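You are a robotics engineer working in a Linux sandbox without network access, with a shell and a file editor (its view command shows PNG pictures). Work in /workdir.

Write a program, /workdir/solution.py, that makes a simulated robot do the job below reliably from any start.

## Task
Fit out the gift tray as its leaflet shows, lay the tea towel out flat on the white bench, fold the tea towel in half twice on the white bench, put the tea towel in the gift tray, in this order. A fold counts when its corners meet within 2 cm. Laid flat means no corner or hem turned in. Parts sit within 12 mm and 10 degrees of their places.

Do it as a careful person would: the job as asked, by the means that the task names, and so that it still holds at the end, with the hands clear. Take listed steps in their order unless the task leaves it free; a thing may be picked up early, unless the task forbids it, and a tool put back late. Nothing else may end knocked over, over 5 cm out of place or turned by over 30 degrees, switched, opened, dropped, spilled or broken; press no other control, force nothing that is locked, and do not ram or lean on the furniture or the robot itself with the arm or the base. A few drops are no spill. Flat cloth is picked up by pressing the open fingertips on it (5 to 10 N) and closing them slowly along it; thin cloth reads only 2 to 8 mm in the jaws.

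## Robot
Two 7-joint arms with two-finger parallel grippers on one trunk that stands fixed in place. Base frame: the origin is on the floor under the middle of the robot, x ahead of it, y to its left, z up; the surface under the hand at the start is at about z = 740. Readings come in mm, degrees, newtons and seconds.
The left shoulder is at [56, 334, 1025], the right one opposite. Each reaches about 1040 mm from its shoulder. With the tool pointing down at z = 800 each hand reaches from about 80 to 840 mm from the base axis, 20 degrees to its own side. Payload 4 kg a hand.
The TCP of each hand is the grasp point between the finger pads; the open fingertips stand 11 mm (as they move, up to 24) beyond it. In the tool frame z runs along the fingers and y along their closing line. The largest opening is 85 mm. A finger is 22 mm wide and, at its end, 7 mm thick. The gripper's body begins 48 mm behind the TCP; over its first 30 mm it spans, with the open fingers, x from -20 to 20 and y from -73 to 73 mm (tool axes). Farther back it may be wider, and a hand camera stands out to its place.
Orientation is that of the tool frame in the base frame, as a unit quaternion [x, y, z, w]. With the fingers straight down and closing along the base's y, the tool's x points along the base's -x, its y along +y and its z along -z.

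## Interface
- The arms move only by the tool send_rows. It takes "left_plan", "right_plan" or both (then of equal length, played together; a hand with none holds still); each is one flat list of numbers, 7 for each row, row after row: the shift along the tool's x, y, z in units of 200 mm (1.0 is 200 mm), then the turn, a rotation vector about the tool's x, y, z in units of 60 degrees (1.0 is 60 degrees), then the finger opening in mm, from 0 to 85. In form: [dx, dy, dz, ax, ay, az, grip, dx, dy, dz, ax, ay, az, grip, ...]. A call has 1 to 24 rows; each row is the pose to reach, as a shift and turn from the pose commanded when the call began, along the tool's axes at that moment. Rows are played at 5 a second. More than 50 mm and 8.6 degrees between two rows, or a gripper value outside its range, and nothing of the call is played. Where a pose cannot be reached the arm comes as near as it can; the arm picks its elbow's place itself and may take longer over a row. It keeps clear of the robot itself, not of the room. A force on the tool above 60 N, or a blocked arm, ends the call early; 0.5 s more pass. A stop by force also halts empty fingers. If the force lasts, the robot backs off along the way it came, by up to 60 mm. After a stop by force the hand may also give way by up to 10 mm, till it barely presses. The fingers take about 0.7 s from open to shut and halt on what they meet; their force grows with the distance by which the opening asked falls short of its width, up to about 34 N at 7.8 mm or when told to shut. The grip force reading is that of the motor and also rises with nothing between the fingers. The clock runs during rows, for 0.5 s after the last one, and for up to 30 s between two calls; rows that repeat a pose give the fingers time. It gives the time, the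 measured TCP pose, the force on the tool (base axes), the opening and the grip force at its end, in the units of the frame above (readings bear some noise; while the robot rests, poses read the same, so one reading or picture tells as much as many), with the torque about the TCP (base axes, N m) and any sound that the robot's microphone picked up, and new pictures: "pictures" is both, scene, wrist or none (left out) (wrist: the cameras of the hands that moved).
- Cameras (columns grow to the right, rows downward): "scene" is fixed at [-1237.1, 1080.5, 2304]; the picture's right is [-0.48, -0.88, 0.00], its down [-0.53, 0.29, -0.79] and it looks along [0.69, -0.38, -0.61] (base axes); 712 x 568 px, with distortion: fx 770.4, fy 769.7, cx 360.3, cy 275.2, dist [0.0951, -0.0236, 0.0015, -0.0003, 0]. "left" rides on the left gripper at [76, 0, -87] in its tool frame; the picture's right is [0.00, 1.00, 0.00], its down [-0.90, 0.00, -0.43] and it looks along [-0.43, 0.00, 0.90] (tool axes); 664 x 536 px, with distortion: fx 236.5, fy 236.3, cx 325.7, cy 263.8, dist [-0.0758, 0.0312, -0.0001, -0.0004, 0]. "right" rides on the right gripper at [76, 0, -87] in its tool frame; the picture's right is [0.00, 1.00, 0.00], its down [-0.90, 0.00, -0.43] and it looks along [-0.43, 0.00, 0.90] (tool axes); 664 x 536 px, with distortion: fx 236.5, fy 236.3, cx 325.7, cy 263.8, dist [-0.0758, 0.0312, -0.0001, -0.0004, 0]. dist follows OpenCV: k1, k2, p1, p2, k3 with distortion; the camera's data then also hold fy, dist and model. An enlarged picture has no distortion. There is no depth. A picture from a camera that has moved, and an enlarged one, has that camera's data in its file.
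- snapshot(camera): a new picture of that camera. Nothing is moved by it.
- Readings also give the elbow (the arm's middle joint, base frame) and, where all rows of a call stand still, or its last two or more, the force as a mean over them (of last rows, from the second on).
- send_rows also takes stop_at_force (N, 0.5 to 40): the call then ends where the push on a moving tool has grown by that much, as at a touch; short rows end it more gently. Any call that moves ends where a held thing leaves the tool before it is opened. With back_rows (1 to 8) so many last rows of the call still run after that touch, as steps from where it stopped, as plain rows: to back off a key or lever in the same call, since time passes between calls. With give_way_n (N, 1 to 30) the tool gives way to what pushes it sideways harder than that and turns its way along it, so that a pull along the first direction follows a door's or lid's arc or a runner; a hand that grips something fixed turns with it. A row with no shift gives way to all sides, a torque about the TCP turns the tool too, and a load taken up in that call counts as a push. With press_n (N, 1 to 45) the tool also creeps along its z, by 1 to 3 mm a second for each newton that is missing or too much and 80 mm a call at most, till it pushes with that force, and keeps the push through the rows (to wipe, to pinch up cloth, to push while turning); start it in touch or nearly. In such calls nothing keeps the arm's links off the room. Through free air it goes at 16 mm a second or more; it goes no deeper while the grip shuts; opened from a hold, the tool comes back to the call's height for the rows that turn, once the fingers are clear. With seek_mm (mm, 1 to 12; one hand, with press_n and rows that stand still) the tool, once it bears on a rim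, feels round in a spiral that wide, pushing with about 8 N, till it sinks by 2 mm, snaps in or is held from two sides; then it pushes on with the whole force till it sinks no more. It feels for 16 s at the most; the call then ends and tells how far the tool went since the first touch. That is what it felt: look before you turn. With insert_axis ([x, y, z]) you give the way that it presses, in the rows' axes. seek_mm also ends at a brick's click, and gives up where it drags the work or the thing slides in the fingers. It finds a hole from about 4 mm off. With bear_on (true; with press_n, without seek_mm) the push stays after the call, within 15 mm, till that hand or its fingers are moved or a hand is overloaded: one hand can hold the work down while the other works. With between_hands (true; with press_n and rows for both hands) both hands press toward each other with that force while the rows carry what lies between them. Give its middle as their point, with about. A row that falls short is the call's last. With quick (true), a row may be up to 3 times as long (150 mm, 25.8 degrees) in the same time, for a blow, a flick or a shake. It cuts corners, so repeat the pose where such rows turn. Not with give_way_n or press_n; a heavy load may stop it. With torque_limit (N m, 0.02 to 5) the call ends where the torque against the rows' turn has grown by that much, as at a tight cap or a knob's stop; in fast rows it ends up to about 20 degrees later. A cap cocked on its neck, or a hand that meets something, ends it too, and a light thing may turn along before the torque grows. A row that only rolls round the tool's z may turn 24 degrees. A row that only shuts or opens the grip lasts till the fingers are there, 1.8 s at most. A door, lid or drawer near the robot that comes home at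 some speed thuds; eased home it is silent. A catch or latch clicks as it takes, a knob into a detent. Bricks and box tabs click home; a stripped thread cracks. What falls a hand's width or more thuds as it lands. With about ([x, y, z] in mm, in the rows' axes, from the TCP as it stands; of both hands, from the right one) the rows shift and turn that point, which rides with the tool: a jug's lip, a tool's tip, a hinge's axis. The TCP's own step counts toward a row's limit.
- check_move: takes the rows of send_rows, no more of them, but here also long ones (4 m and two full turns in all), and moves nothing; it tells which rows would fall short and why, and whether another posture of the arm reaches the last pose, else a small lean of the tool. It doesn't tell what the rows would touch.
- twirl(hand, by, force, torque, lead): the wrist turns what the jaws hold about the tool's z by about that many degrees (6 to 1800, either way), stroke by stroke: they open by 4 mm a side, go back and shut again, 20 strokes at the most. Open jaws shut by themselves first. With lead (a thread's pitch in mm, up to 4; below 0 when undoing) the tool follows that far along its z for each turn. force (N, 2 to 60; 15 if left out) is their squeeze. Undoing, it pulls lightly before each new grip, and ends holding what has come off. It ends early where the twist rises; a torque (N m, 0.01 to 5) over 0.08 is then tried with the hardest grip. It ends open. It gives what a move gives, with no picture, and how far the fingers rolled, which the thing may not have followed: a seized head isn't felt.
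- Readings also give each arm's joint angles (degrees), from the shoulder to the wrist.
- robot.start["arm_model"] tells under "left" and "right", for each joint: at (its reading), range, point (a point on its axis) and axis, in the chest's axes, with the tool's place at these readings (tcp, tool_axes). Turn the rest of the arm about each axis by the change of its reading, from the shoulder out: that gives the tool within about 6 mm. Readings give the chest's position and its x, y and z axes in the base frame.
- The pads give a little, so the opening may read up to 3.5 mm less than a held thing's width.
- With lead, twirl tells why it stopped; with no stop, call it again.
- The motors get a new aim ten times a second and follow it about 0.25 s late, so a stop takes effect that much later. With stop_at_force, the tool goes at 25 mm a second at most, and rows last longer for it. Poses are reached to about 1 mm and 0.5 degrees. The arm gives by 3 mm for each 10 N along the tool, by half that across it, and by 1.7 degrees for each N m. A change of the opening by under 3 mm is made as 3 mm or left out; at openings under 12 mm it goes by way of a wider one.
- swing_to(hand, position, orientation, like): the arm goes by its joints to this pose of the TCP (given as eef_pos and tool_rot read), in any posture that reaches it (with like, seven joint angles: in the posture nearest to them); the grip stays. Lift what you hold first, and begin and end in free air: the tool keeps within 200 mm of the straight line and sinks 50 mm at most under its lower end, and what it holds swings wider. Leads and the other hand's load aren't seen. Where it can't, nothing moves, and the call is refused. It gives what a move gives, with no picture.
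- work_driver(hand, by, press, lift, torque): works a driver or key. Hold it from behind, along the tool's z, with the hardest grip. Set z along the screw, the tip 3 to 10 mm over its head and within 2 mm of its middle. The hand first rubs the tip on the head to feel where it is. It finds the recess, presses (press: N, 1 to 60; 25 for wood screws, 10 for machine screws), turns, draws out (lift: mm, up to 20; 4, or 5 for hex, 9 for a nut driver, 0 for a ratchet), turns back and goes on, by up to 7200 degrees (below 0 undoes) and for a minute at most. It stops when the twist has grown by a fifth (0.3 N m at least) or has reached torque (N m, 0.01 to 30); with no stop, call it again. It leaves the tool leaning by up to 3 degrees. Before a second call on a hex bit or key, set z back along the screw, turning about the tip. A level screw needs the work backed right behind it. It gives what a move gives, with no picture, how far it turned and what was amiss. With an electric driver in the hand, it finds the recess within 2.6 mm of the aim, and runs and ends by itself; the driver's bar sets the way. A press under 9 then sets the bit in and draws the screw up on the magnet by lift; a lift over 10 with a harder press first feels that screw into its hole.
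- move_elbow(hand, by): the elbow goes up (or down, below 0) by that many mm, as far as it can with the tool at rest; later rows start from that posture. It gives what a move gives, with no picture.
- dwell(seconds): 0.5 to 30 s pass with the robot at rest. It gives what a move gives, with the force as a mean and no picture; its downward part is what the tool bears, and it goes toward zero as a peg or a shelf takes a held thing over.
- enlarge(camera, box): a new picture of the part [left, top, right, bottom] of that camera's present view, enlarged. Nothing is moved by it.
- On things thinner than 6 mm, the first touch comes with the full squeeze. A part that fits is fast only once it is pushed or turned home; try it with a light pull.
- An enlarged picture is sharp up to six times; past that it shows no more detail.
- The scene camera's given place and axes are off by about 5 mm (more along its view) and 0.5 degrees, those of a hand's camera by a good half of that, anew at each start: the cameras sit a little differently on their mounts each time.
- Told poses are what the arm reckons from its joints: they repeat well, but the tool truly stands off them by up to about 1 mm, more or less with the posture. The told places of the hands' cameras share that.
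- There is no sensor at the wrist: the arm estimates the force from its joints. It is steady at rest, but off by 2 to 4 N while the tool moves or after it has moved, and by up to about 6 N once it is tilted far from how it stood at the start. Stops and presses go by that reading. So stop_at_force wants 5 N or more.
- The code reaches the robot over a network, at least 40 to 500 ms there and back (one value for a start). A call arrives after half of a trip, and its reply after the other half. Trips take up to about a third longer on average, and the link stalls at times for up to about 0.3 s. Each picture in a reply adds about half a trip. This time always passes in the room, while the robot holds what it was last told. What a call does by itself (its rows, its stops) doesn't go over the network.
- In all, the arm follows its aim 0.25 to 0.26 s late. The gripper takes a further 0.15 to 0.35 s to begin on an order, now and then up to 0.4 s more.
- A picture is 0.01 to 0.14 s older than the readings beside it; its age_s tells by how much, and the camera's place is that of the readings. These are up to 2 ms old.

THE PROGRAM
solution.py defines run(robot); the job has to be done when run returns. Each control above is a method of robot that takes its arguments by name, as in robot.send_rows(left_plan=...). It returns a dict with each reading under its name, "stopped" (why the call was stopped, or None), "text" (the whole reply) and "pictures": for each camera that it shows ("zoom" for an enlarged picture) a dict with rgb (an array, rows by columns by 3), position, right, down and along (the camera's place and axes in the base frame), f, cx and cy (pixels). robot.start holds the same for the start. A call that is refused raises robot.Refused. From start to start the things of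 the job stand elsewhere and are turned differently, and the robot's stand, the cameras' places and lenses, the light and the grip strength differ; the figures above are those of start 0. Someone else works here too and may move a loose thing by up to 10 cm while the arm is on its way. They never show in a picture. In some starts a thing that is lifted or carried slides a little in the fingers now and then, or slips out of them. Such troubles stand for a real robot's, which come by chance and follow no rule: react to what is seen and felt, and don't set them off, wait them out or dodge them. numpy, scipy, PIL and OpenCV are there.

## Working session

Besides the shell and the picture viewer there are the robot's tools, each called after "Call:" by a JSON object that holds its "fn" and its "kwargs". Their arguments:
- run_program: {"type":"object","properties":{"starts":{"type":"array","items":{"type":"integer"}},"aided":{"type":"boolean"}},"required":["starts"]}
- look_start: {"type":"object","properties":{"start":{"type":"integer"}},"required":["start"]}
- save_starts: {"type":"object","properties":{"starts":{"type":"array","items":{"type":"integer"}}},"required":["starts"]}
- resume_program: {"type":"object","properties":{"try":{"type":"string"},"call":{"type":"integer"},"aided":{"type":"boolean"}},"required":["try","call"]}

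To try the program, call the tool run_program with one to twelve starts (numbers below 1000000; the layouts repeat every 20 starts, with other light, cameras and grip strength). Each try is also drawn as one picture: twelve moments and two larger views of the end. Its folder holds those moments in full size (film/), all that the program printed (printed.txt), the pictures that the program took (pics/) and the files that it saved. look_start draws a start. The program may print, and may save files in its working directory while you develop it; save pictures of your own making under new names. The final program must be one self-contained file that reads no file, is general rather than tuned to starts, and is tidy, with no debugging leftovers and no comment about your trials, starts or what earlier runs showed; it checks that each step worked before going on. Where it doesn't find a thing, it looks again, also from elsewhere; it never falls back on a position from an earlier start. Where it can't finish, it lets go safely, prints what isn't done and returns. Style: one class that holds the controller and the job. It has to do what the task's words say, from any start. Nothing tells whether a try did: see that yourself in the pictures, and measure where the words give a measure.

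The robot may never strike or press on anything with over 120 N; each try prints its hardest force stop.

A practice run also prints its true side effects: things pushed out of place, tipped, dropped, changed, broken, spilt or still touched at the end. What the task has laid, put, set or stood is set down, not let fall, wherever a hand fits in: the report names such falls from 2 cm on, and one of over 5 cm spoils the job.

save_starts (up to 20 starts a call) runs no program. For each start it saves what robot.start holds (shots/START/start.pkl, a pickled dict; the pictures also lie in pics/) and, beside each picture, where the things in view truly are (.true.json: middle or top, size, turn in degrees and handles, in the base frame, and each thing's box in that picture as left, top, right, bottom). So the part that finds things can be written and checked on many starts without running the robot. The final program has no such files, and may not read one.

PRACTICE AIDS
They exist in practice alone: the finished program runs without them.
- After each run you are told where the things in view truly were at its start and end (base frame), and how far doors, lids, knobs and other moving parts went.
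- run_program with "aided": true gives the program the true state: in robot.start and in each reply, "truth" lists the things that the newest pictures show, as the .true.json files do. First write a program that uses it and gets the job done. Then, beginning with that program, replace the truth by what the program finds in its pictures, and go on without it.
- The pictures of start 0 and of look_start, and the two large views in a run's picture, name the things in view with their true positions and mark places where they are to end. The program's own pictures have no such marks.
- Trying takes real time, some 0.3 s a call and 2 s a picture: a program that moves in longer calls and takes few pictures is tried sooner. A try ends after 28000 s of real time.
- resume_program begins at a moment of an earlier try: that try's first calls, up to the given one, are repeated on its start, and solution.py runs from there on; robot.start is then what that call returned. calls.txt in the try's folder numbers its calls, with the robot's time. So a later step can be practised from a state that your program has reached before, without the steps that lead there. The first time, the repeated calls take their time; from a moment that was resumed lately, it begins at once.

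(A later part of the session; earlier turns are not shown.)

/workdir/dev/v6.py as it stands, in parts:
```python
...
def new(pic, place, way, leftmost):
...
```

Call:
{"fn": "run_program", "kwargs": {"starts": [212,213,214,215,216,217,218,219,220,221], "aided": false}}

```text
start 212: the program ran to its end; ended at 567 s after 274 calls; force stops 0; side effects: none; picture: runs/065_start212/film.png
truly, at the start (base frame, mm): purple card divider middle [423.0, 514.0, 767.0], turned -91.0 degrees; pink notelet box middle [304.0, 635.0, 767.0], turned -45.0 degrees; blue seal box middle [513.0, 581.0, 767.0], turned -169.0 degrees; yellow peg box middle [414.0, 640.0, 766.0], turned 117.0 degrees; tea towel middle [542.0, 261.0, 760.0], its own corners [[508.0, 332.0, 741.0], [424.0, 210.0, 741.0], [653.0, 229.0, 798.0], [583.0, 386.0, 741.0]], 27% lying open; white bench top [630.0, 180.0, 740.0], turned -90.0 degrees; gift tray top [430.0, -162.0, 744.0], turned -90.0 degrees; gift tray middle [430.0, -130.0, 755.0], turned -90.0 degrees; gift set leaflet middle [712.0, 171.0, 873.0], turned -98.0 degrees; gift parts board middle [424.0, 559.0, 748.0], turned -91.0 degrees
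truly, at the end (base frame, mm): purple card divider middle [430.0, -60.0, 765.0], turned -89.0 degrees; pink notelet box middle [506.0, -23.0, 765.0], turned -90.0 degrees; blue seal box middle [414.0, -24.0, 765.0], turned -90.0 degrees; yellow peg box middle [414.0, 640.0, 766.0], turned 117.0 degrees; tea towel middle [436.0, -160.0, 748.0], its own corners [[543.0, -89.0, 746.0], [541.0, -97.0, 745.0], [540.0, -85.0, 758.0], [541.0, -83.0, 750.0]], 26% lying open; white bench top [630.0, 180.0, 740.0], turned -90.0 degrees; gift tray top [431.0, -162.0, 744.0], turned -89.0 degrees; gift tray middle [431.0, -130.0, 755.0], turned -89.0 degrees; gift set leaflet middle [712.0, 171.0, 873.0], turned -98.0 degrees

start 213: the program ran to its end; ended at 1821 s after 797 calls; force stops 0; side effects: none; picture: runs/065_start213/film.png
truly, at the start (base frame, mm): purple card divider middle [431.0, 510.0, 767.0], turned -95.0 degrees; pink notelet box middle [331.0, 603.0, 767.0], turned 56.0 degrees; blue seal box middle [547.0, 563.0, 767.0], turned -74.0 degrees; yellow peg box middle [450.0, 586.0, 767.0], turned -95.0 degrees; tea towel middle [495.0, 286.0, 757.0], its own corners [[460.0, 358.0, 741.0], [380.0, 245.0, 741.0], [616.0, 236.0, 741.0], [542.0, 408.0, 742.0]], 30% lying open; white bench top [630.0, 180.0, 740.0], turned -90.0 degrees; gift tray top [430.0, -162.0, 744.0], turned -90.0 degrees; gift tray middle [430.0, -130.0, 755.0], turned -90.0 degrees; gift parts board middle [435.0, 555.0, 748.0], turned -95.0 degrees; gift set leaflet middle [750.0, 176.0, 873.0], turned -82.0 degrees
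truly, at the end (base frame, mm): purple card divider middle [430.0, -66.0, 765.0], turned -89.0 degrees; pink notelet box middle [506.0, -31.0, 765.0], turned 92.0 degrees; blue seal box middle [413.0, -33.0, 765.0], turned -90.0 degrees; yellow peg box middle [338.0, -34.0, 765.0], turned -89.0 degrees; tea towel middle [425.0, -180.0, 749.0], its own corners [[513.0, -95.0, 750.0], [519.0, -93.0, 748.0], [528.0, -96.0, 747.0], [526.0, -108.0, 745.0]], 26% lying open; white bench top [630.0, 180.0, 740.0], turned -90.0 degrees; gift tray top [432.0, -168.0, 744.0], turned -89.0 degrees; gift tray middle [432.0, -136.0, 755.0], turned -89.0 degrees
At 543 s, the tea towel's corners have come apart in the gift tray (19 mm); trying again.
At 925 s, the twice folded tea towel's corners don't meet (19 mm); trying again.
At 1303 s, the tea towel was lost on the way; trying again.

start 214: the program ran to its end; ended at 601 s after 253 calls; force stops 0; side effects: none; picture: runs/065_start214/film.png
truly, at the start (base frame, mm): purple card divider middle [395.0, 527.0, 767.0], turned -89.0 degrees; pink notelet box middle [271.0, 624.0, 767.0], turned -123.0 degrees; blue seal box middle [509.0, 607.0, 767.0], turned -89.0 degrees; yellow peg box middle [419.0, 606.0, 767.0], turned -112.0 degrees; tea towel middle [472.0, 266.0, 755.0], its own corners [[438.0, 342.0, 741.0], [365.0, 222.0, 741.0], [595.0, 228.0, 752.0], [508.0, 380.0, 741.0]], 30% lying open; white bench top [580.0, 180.0, 740.0], turned -90.0 degrees; gift tray top [380.0, -162.0, 744.0], turned -90.0 degrees; gift set leaflet middle [685.0, 143.0, 873.0], turned -95.0 degrees; gift tray middle [380.0, -130.0, 755.0], turned -90.0 degrees; gift parts board middle [394.0, 572.0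, 748.0], turned -89.0 degrees
truly, at the end (base frame, mm): purple card divider middle [380.0, -58.0, 765.0], turned -90.0 degrees; pink notelet box middle [458.0, -23.0, 765.0], turned -90.0 degrees; blue seal box middle [364.0, -23.0, 765.0], turned -90.0 degrees; yellow peg box middle [290.0, -23.0, 765.0], turned -90.0 degrees; tea towel middle [382.0, -157.0, 748.0], its own corners [[488.0, -91.0, 745.0], [488.0, -82.0, 746.0], [486.0, -79.0, 752.0], [478.0, -84.0, 764.0]], 26% lying open; white bench top [580.0, 180.0, 740.0], turned -90.0 degrees; gift tray top [380.0, -160.0, 744.0], turned -90.0 degrees; gift tray middle [380.0, -128.0, 755.0], turned -90.0 degrees; gift set leaflet middle [685.0, 143.0, 873.0], turned -95.0 degrees

start 215: the program ran to its end; ended at 1410 s after 632 calls; force stops 0; side effects: none; picture: runs/065_start215/film.png
truly, at the start (base frame, mm): purple card divider middle [506.0, 669.0, 767.0], turned -90.0 degrees; pink notelet box middle [375.0, 786.0, 767.0], turned 163.0 degrees; blue seal box middle [608.0, 724.0, 767.0], turned -176.0 degrees; yellow peg box middle [518.0, 746.0, 767.0], turned -90.0 degrees; tea towel middle [489.0, 369.0, 759.0], its own corners [[449.0, 442.0, 741.0], [381.0, 313.0, 741.0], [602.0, 341.0, 787.0], [515.0, 497.0, 741.0]], 26% lying open; gift tray top [480.0, -12.0, 744.0], turned -90.0 degrees; gift tray middle [480.0, 20.0, 755.0], turned -90.0 degrees; gift parts board middle [506.0, 714.0, 748.0], turned -90.0 degrees
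truly, at the end (base frame, mm): purple card divider middle [479.0, 84.0, 765.0], turned -90.0 degrees; pink notelet box middle [555.0, 116.0, 765.0], turned 89.0 degrees; blue seal box middle [462.0, 118.0, 765.0], turned -91.0 degrees; yellow peg box middle [388.0, 116.0, 765.0], turned -90.0 degrees; tea towel middle [483.0, -18.0, 748.0], its own corners [[591.0, 56.0, 745.0], [589.0, 41.0, 745.0], [588.0, 56.0, 753.0], [588.0, 61.0, 748.0]], 25% lying open; white bench top [680.0, 330.0, 740.0], turned -90.0 degrees; gift tray top [478.0, -18.0, 744.0], turned -90.0 degrees; gift tray middle [478.0, 14.0, 755.0], turned -90.0 degrees
At 549 s, the doubled tea towel's corners don't meet; trying again.
At 876 s, the tea towel was lost on the way; trying again.

start 216: the program ran to its end; ended at 3224 s after 1416 calls; force stops 0; side effects: none; picture: runs/065_start216/film.png
truly, at the start (base frame, mm): purple card divider middle [435.0, 615.0, 767.0], turned -90.0 degrees; pink notelet box middle [276.0, 703.0, 767.0], turned 21.0 degrees; blue seal box middle [567.0, 671.0, 767.0], turned -117.0 degrees; yellow peg box middle [453.0, 716.0, 767.0], turned 135.0 degrees; tea towel middle [518.0, 319.0, 766.0], its own corners [[494.0, 393.0, 741.0], [421.0, 271.0, 741.0], [613.0, 277.0, 836.0], [558.0, 425.0, 741.0]], 23% lying open; gift tray top [430.0, -62.0, 744.0], turned -90.0 degrees; gift tray middle [430.0, -30.0, 755.0], turned -90.0 degrees; gift set leaflet middle [660.0, 360.0, 873.0], turned -91.0 degrees; gift parts board middle [435.0, 660.0, 748.0], turned -90.0 degrees
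truly, at the end (base frame, mm): purple card divider middle [428.0, 40.0, 765.0], turned -90.0 degrees; pink notelet box middle [504.0, 73.0, 765.0], turned 90.0 degrees; blue seal box middle [411.0, 73.0, 765.0], turned -92.0 degrees; yellow peg box middle [337.0, 73.0, 765.0], turned 89.0 degrees; tea towel middle [388.0, 353.0, 761.0], its own corners [[394.0, 319.0, 774.0], [402.0, 278.0, 743.0], [298.0, 430.0, 741.0], [357.0, 294.0, 741.0]], 18% lying open; gift tray top [428.0, -63.0, 744.0], turned -90.0 degrees; gift parts board middle [435.0, 659.0, 748.0], turned -90.0 degrees; gift tray middle [428.0, -31.0, 755.0], turned -90.0 degrees
At 533 s, the twice folded tea towel's corners don't meet (13 mm); trying again.
At 770 s, opposite corners of the tea towel weren't found; trying again.
At 1128 s, the twice folded tea towel's corners don't meet (16 mm); trying again.
At 1696 s, the doubled tea towel's corners don't meet; trying again.
At 2636 s, the doubled tea towel's corners don't meet; trying again.
At 3185 s, the hanging tea towel's lowest corner wasn't seen; trying again.
Stopped: the tea towel isn't laid flat. Not done: lay the tea towel out flat, fold it in half twice, put it in the gift tray.

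start 217: the program ran to its end; ended at 652 s after 277 calls; force stops 0; side effects: none; picture: runs/065_start217/film.png
truly, at the start (base frame, mm): purple card divider middle [453.0, 518.0, 767.0], turned -89.0 degrees; pink notelet box middle [305.0, 628.0, 767.0], turned 0.0 degrees; blue seal box middle [602.0, 574.0, 767.0], turned -113.0 degrees; yellow peg box middle [472.0, 568.0, 767.0], turned 9.0 degrees; tea towel middle [457.0, 187.0, 758.0], its own corners [[418.0, 261.0, 741.0], [351.0, 130.0, 741.0], [570.0, 156.0, 742.0], [472.0, 316.0, 745.0]], 27% lying open; white bench top [630.0, 180.0, 740.0], turned -90.0 degrees; gift tray top [430.0, -162.0, 744.0], turned -90.0 degrees; gift tray middle [430.0, -130.0, 755.0], turned -90.0 degrees; gift set leaflet middle [746.0, 218.0, 873.0], turned -104.0 degrees; gift parts board middle [452.0, 563.0, 748.0], turned -89.0 degrees
truly, at the end (base frame, mm): purple card divider middle [430.0, -60.0, 765.0], turned -90.0 degrees; pink notelet box middle [506.0, -24.0, 765.0], turned -91.0 degrees; blue seal box middle [414.0, -24.0, 765.0], turned -91.0 degrees; yellow peg box middle [340.0, -23.0, 765.0], turned 90.0 degrees; tea towel middle [431.0, -161.0, 748.0], its own corners [[536.0, -95.0, 745.0], [537.0, -85.0, 746.0], [537.0, -84.0, 750.0], [534.0, -85.0, 751.0]], 26% lying open; white bench top [630.0, 180.0, 740.0], turned -90.0 degrees; gift tray top [429.0, -162.0, 744.0], turned -90.0 degrees; gift tray middle [430.0, -130.0, 755.0], turned -90.0 degrees

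start 218: the program ran to its end; ended at 351 s after 166 calls; force stops 0; side effects: none; picture: runs/065_start218/film.png
truly, at the start (base frame, mm): purple card divider middle [420.0, 527.0, 767.0], turned -82.0 degrees; pink notelet box middle [310.0, 588.0, 767.0], turned -82.0 degrees; blue seal box middle [545.0, 638.0, 767.0], turned -62.0 degrees; yellow peg box middle [426.0, 628.0, 767.0], turned -170.0 degrees; tea towel middle [391.0, 265.0, 758.0], its own corners [[370.0, 344.0, 741.0], [276.0, 230.0, 741.0], [494.0, 195.0, 741.0], [436.0, 368.0, 741.0]], 27% lying open; white bench top [580.0, 180.0, 740.0], turned -90.0 degrees; gift tray top [380.0, -162.0, 744.0], turned -90.0 degrees; gift tray middle [380.0, -130.0, 755.0], turned -90.0 degrees; gift set leaflet middle [662.0, 79.0, 873.0], turned -91.0 degrees; gift parts board middle [414.0, 571.0, 748.0], turned -82.0 degrees
truly, at the end (base frame, mm): purple card divider middle [380.0, -44.0, 759.0], turned -90.0 degrees; pink notelet box middle [310.0, 588.0, 767.0], turned -82.0 degrees; blue seal box middle [545.0, 638.0, 767.0], turned -62.0 degrees; yellow peg box middle [426.0, 628.0, 767.0], turned -170.0 degrees; tea towel middle [391.0, 265.0, 758.0], its own corners [[370.0, 344.0, 741.0], [276.0, 230.0, 741.0], [494.0, 195.0, 741.0], [436.0, 368.0, 741.0]], 27% lying open; white bench top [580.0, 180.0, 740.0], turned -90.0 degrees; gift tray top [380.0, -165.0, 744.0], turned -90.0 degrees; gift tray middle [380.0, -134.0, 755.0], turned -90.0 degrees; gift parts board middle [414.0, 571.0, 748.0], turned -82.0 degrees
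Stopped: the divider isn't in its slots. Not done: fit out the gift tray, lay the tea towel out flat, fold it in half twice, put it in the gift tray.

start 219: the program ran to its end; ended at 666 s after 279 calls; force stops 0; side effects: none; picture: runs/065_start219/film.png
truly, at the start (base frame, mm): purple card divider middle [397.0, 615.0, 767.0], turned -94.0 degrees; pink notelet box middle [293.0, 722.0, 767.0], turned -170.0 degrees; blue seal box middle [536.0, 697.0, 767.0], turned 68.0 degrees; yellow peg box middle [415.0, 690.0, 767.0], turned -94.0 degrees; tea towel middle [412.0, 359.0, 759.0], its own corners [[363.0, 431.0, 741.0], [306.0, 296.0, 741.0], [541.0, 321.0, 741.0], [429.0, 489.0, 744.0]], 27% lying open; white bench top [580.0, 280.0, 740.0], turned -90.0 degrees; gift tray top [380.0, -62.0, 744.0], turned -90.0 degrees; gift tray middle [380.0, -30.0, 755.0], turned -90.0 degrees; gift parts board middle [400.0, 659.0, 748.0], turned -94.0 degrees
truly, at the end (base frame, mm): purple card divider middle [379.0, 38.0, 765.0], turned -89.0 degrees; pink notelet box middle [455.0, 72.0, 765.0], turned -89.0 degrees; blue seal box middle [361.0, 72.0, 765.0], turned 93.0 degrees; yellow peg box middle [287.0, 71.0, 765.0], turned -90.0 degrees; tea towel middle [384.0, -64.0, 748.0], its own corners [[491.0, 4.0, 745.0], [485.0, 12.0, 745.0], [487.0, 15.0, 747.0], [489.0, 10.0, 750.0]], 26% lying open; white bench top [580.0, 280.0, 740.0], turned -90.0 degrees; gift tray top [379.0, -64.0, 744.0], turned -89.0 degrees; gift tray middle [379.0, -32.0, 755.0], turned -89.0 degrees

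start 220: the program ran to its end; ended at 624 s after 274 calls; force stops 0; side effects: none; picture: runs/065_start220/film.png
truly, at the start (base frame, mm): purple card divider middle [435.0, 565.0, 767.0], turned -90.0 degrees; pink notelet box middle [294.0, 671.0, 767.0], turned 38.0 degrees; blue seal box middle [546.0, 678.0, 767.0], turned -105.0 degrees; yellow peg box middle [435.0, 655.0, 767.0], turned 71.0 degrees; tea towel middle [421.0, 298.0, 757.0], its own corners [[379.0, 374.0, 741.0], [311.0, 245.0, 741.0], [547.0, 250.0, 741.0], [455.0, 422.0, 741.0]], 27% lying open; white bench top [630.0, 230.0, 740.0], turned -90.0 degrees; gift tray top [430.0, -112.0, 744.0], turned -90.0 degrees; gift tray middle [430.0, -80.0, 755.0], turned -90.0 degrees; gift set leaflet middle [752.0, 215.0, 873.0], turned -77.0 degrees; gift parts board middle [435.0, 610.0, 748.0], turned -90.0 degrees
truly, at the end (base frame, mm): purple card divider middle [431.0, -11.0, 765.0], turned -90.0 degrees; pink notelet box middle [508.0, 22.0, 765.0], turned 90.0 degrees; blue seal box middle [415.0, 20.0, 765.0], turned -89.0 degrees; yellow peg box middle [340.0, 21.0, 765.0], turned 90.0 degrees; tea towel middle [436.0, -115.0, 748.0], its own corners [[541.0, -45.0, 755.0], [539.0, -39.0, 750.0], [542.0, -40.0, 748.0], [546.0, -61.0, 745.0]], 26% lying open; white bench top [630.0, 230.0, 740.0], turned -90.0 degrees; gift tray top [432.0, -114.0, 744.0], turned -90.0 degrees; gift tray middle [431.0, -82.0, 755.0], turned -90.0 degrees

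start 221: the program ran to its end; ended at 1317 s after 638 calls; force stops 0; side effects: none; picture: runs/065_start221/film.png
truly, at the start (base frame, mm): purple card divider middle [385.0, 515.0, 767.0], turned -90.0 degrees; pink notelet box middle [223.0, 636.0, 766.0], turned 0.0 degrees; blue seal box middle [555.0, 630.0, 766.0], turned -89.0 degrees; yellow peg box middle [328.0, 617.0, 767.0], turned 101.0 degrees; tea towel middle [463.0, 239.0, 758.0], its own corners [[431.0, 316.0, 741.0], [356.0, 193.0, 741.0], [577.0, 201.0, 764.0], [492.0, 347.0, 741.0]], 26% lying open; white bench top [580.0, 180.0, 740.0], turned -90.0 degrees; gift tray top [380.0, -162.0, 744.0], turned -90.0 degrees; gift set leaflet middle [674.0, 243.0, 873.0], turned -102.0 degrees; gift tray middle [380.0, -130.0, 755.0], turned -90.0 degrees
truly, at the end (base frame, mm): purple card divider middle [380.0, -62.0, 765.0], turned -90.0 degrees; pink notelet box middle [457.0, -28.0, 765.0], turned 90.0 degrees; blue seal box middle [363.0, -28.0, 765.0], turned -88.0 degrees; yellow peg box middle [289.0, -28.0, 765.0], turned 90.0 degrees; tea towel middle [390.0, -161.0, 748.0], its own corners [[496.0, -96.0, 745.0], [496.0, -89.0, 747.0], [497.0, -87.0, 751.0], [487.0, -94.0, 762.0]], 26% lying open; white bench top [580.0, 180.0, 740.0], turned -90.0 degrees; gift tray top [381.0, -164.0, 744.0], turned -90.0 degrees; gift tray middle [381.0, -132.0, 755.0], turned -90.0 degrees
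At 508 s, the tea towel was lost on the way; trying again.
At 601 s, opposite corners of the tea towel weren't found; trying again.
At 997 s, the twice folded tea towel's corners don't meet (15 mm); trying again.
```

```bash
cd /workdir/runs; for d in 065_*; do echo "$d: $(tail -1 $d/calls.txt) :: $(cat $d/printed.txt | cut -c1-95 | tr '\n' '|')"; done
```

```text
065_start212: 274 566.6 s enlarge :: 
065_start213: 795 1821.0 s enlarge :: At 543 s, the tea towel's corners have come apart in the gift tray (19 mm); trying again.|At 925 s, the twice folded tea towel's corners don't meet (19 mm); trying again.|At 1303 s, the tea towel was lost on the way; trying again.|
065_start214: 253 600.4 s enlarge :: 
065_start215: 631 1409.9 s enlarge :: At 549 s, the doubled tea towel's corners don't meet; trying again.|At 876 s, the tea towel was lost on the way; trying again.|
065_start216: 1415 3223.8 s swing_to :: At 533 s, the twice folded tea towel's corners don't meet (13 mm); trying again.|At 770 s, opposite corners of the tea towel weren't found; trying again.|At 1128 s, the twice folded tea towel's corners don't meet (16 mm); trying again.|At 1696 s, the doubled tea towel's corners don't meet; trying again.|At 2636 s, the doubled tea towel's corners don't meet; trying again.|At 3185 s, the hanging tea towel's lowest corner wasn't seen; trying again.|Stopped: the tea towel isn't laid flat. Not done: lay the tea towel out flat, fold it in half t|
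065_start217: 277 651.9 s enlarge :: 
065_start218: 166 350.8 s send_rows :: Stopped: the divider isn't in its slots. Not done: fit out the gift tray, lay the tea towel out|
065_start219: 278 665.2 s enlarge :: 
065_start220: 274 623.8 s enlarge :: 
065_start221: 638 1317.4 s enlarge :: At 508 s, the tea towel was lost on the way; trying again.|At 601 s, opposite corners of the tea towel weren't found; trying again.|At 997 s, the twice folded tea towel's corners don't meet (15 mm); trying again.|
```

```bash
cd /workdir/runs; python3 - <<'EOF'
import re,glob
from PIL import Image, ImageDraw
def pics(s):
    L=[l.split() for l in open(f'065_start{s}/calls.txt')]
    P=[l for l in L if l[-1] in('enlarge','snapshot')]
    fs=sorted([f for f in glob.glob(f'065_start{s}/pics/*.png') if '/000_' not in f],key=lambda f:int(re.findall(r'(\d+)_\w+.png',f)[0]))
    return list(zip(P,fs))
for s,sel,out in ((212,slice(8,28),'a'),(218,slice(9,39),'b')):
    it=pics(s)[sel]; W=Image.new('RGB',(2000,(len(it)+5)//6*285))
    for i,(l,f) in enumerate(it):
        im=Image.open(f); im.thumbnail((333,285)); ImageDraw.Draw(im).text((5,5),f'#{l[0]} {f[-12:]}',fill='red'); W.paste(im,(i%6*333,i//6*285))
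    W.save(f'/tmp/{out}.png')
EOF
sed -n 24,90p 065_start218/calls.txt | tr '\n' ';' | sed 's/ s send_rows//g'; grep -n -A28 "^def fit_divider\|^def spot_box" ../dev/p/0head.py
```

```text
24 64.0;25 64.1 s snapshot;26 66.2;27 66.3 s enlarge;28 68.2;29 70.8;30 72.5;31 74.0;32 76.2;33 80.3;34 80.4 s enlarge;35 84.7;36 84.8 s snapshot;37 87.0;38 87.0 s enlarge;39 89.4;40 92.0;41 93.8;42 98.2;43 100.4;44 102.3;45 102.4 s enlarge;46 106.7;47 110.9 s swing_to;48 111.0 s snapshot;49 114.5;50 114.6 s snapshot;51 116.9;52 117.0 s enlarge;53 118.3;54 118.4 s enlarge;55 120.2;56 122.2;57 123.6;58 124.8;59 126.3;60 126.4 s enlarge;61 130.8;62 130.9 s snapshot;63 134.4;64 134.5 s snapshot;65 136.8;66 136.9 s enlarge;67 138.2;68 138.3 s enlarge;69 140.4;70 142.1;71 145.1;72 147.6;73 152.7;74 157.7;75 157.8 s enlarge;76 162.3;77 162.3 s snapshot;78 165.9;79 165.9 s snapshot;80 168.3;81 168.3 s enlarge;82 169.6;83 169.7 s enlarge;84 171.8;85 173.5;86 176.6;87 178.8;88 184.2;89 189.2;90 189.3 s enlarge;317:def spot_box(pic, colour, places, z, allowed=True):
318-    tint = tints(pic, places, z, 0.6)
319-    reach = int(8 / (places[1, 0, 0] - places[0, 0, 0])) | 1
320-    score = ndimage.grey_closing(likeness(tint, colour, 0.085), reach) * allowed
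321-    return best_rectangle(score, places, (BOXES[colour][0], BOX_WIDTH), range(0, 180, 6), 10, 2)
322-
323-
324-def face_plane(pics, centre, aside):
325-    """The plane in which places round centre look alike in two views, as its height and slopes, and how alike."""
326-    def details(plane, blur):
327-        images = [sample(pic, centre + aside, plane[0] + aside @ plane[1:] / 50)[..., 1] for pic in pics]
328-        fine = [np.nan_to_num(ndimage.gaussian_laplace(np.log(image + 4.0), blur)).ravel() * blur ** 2 for image in images]
329-        return [detail / np.sqrt(detail @ detail + 2e-4 * detail.size) for detail in fine]
330-    plane = max((vec(z, 0, 0) for z in range(770, 842, 3)), key=lambda plane: np.dot(*details(plane, 4)))
331-    for blur in (5, 3, 1.7):
332-        plane += least_squares(lambda x: np.subtract(*details(plane + x - 1, blur)), np.ones(3), diff_step=0.3, max_nfev=12).x - 1
333-    return plane / (1, 50, 50), np.dot(*details(plane, 1.7))
334-
335-
336-def fit_box(pics, colour, centre, angle):
337-    """A box's upper face in two views: its middle, its axes, whether it is the printed lid and how plainly it shows."""
338-    size, flat = vec(BOXES[colour][0], BOX_WIDTH), (heading(angle), heading(angle + 90))
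339-    plane, match = face_plane(pics, centre, raster((0, 0), 0.42 * size, 0.7) @ flat)
340-    printed = max(np.nanstd(tints(pic, centre + raster((0, 0), (18, 8), 0.7) @ flat, plane[0])[..., 2]) for pic in pics) > 0.15
341-    if not printed:
342-        plane, size = vec(np.clip(plane[0], 783, 800) if match > 0.6 else 791, 0, 0), size - (0, 5)
343-    normal = unit(vec(-plane[1:], 1))
344-    along = unit(np.cross(vec(flat[1], 0), normal))
345-    axes, local = np.column_stack([along, np.cross(normal, along), normal]), raster((0, 0), (85, 55), 1)
--
352:def fit_divider(pic, centre, angle, z=PART_TOP):
353-    """Fits the divider, seen from above with its top at that height: centre, angle, length and width."""
354-    along, across = heading(angle), heading(angle + 90)
355-    s, t = np.arange(-175, 175, 0.5), np.arange(-40, 40.1, 0.25)
356-    card = purple(tints(pic, centre + s[:, None, None] * along + t[:, None] * across, z))
357-    labels, count = ndimage.label(ndimage.binary_closing(card, np.ones((9, 1))))
358-    if not count:
359-        return centre, angle, 0.0, 0.0
360-    blob = labels == 1 + np.argmax([rows.stop - rows.start for rows, _ in ndimage.find_objects(labels)])
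361-    width = np.median(blob.sum(1)[blob.any(1)]) / 4
362-    rows = np.flatnonzero(blob.sum(1) / 4 > (width > 20) * width / 2)
363-    middles = blob[rows] @ t / blob[rows].sum(1)
364-    offset, slope = least_squares(lambda x: x[0] + x[1] * s[rows] - middles, (0, 0), loss='cauchy', f_scale=0.5).x
365-    middle = (s[rows[0]] + s[rows[-1]]) / 2
366-    return centre + middle * along + (offset + slope * middle) * across, angle + np.degrees(slope), np.ptp(s[rows]), width
367-
368-
369-def straight_edge(slope):
370-    """Strength of every straight line across the columns, by its slant and its row in the middle column."""
371-    slants = np.arange(-0.4, 0.401, 0.01)
372-    rows, columns = np.indices(slope.shape)
373-    return slants, np.array([ndimage.map_coordinates(slope, (rows + slant * (columns - columns.mean()), columns), order=1).mean(1)
374-                             for slant in slants])
375-
376-
377-def towel_in(pic, places, allowed, z=BENCH + 3, warmest=0.25):
378-    """The places that the towel covers, the pieces of its stripes, longest first, and the middles of its butterflies."""
379-    tint = tints(pic, places, z, 0.8)
380-    cream, dyed = tint[..., 0] + 0.7 * tint[..., 1], purple(tint) | green(tint)
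```

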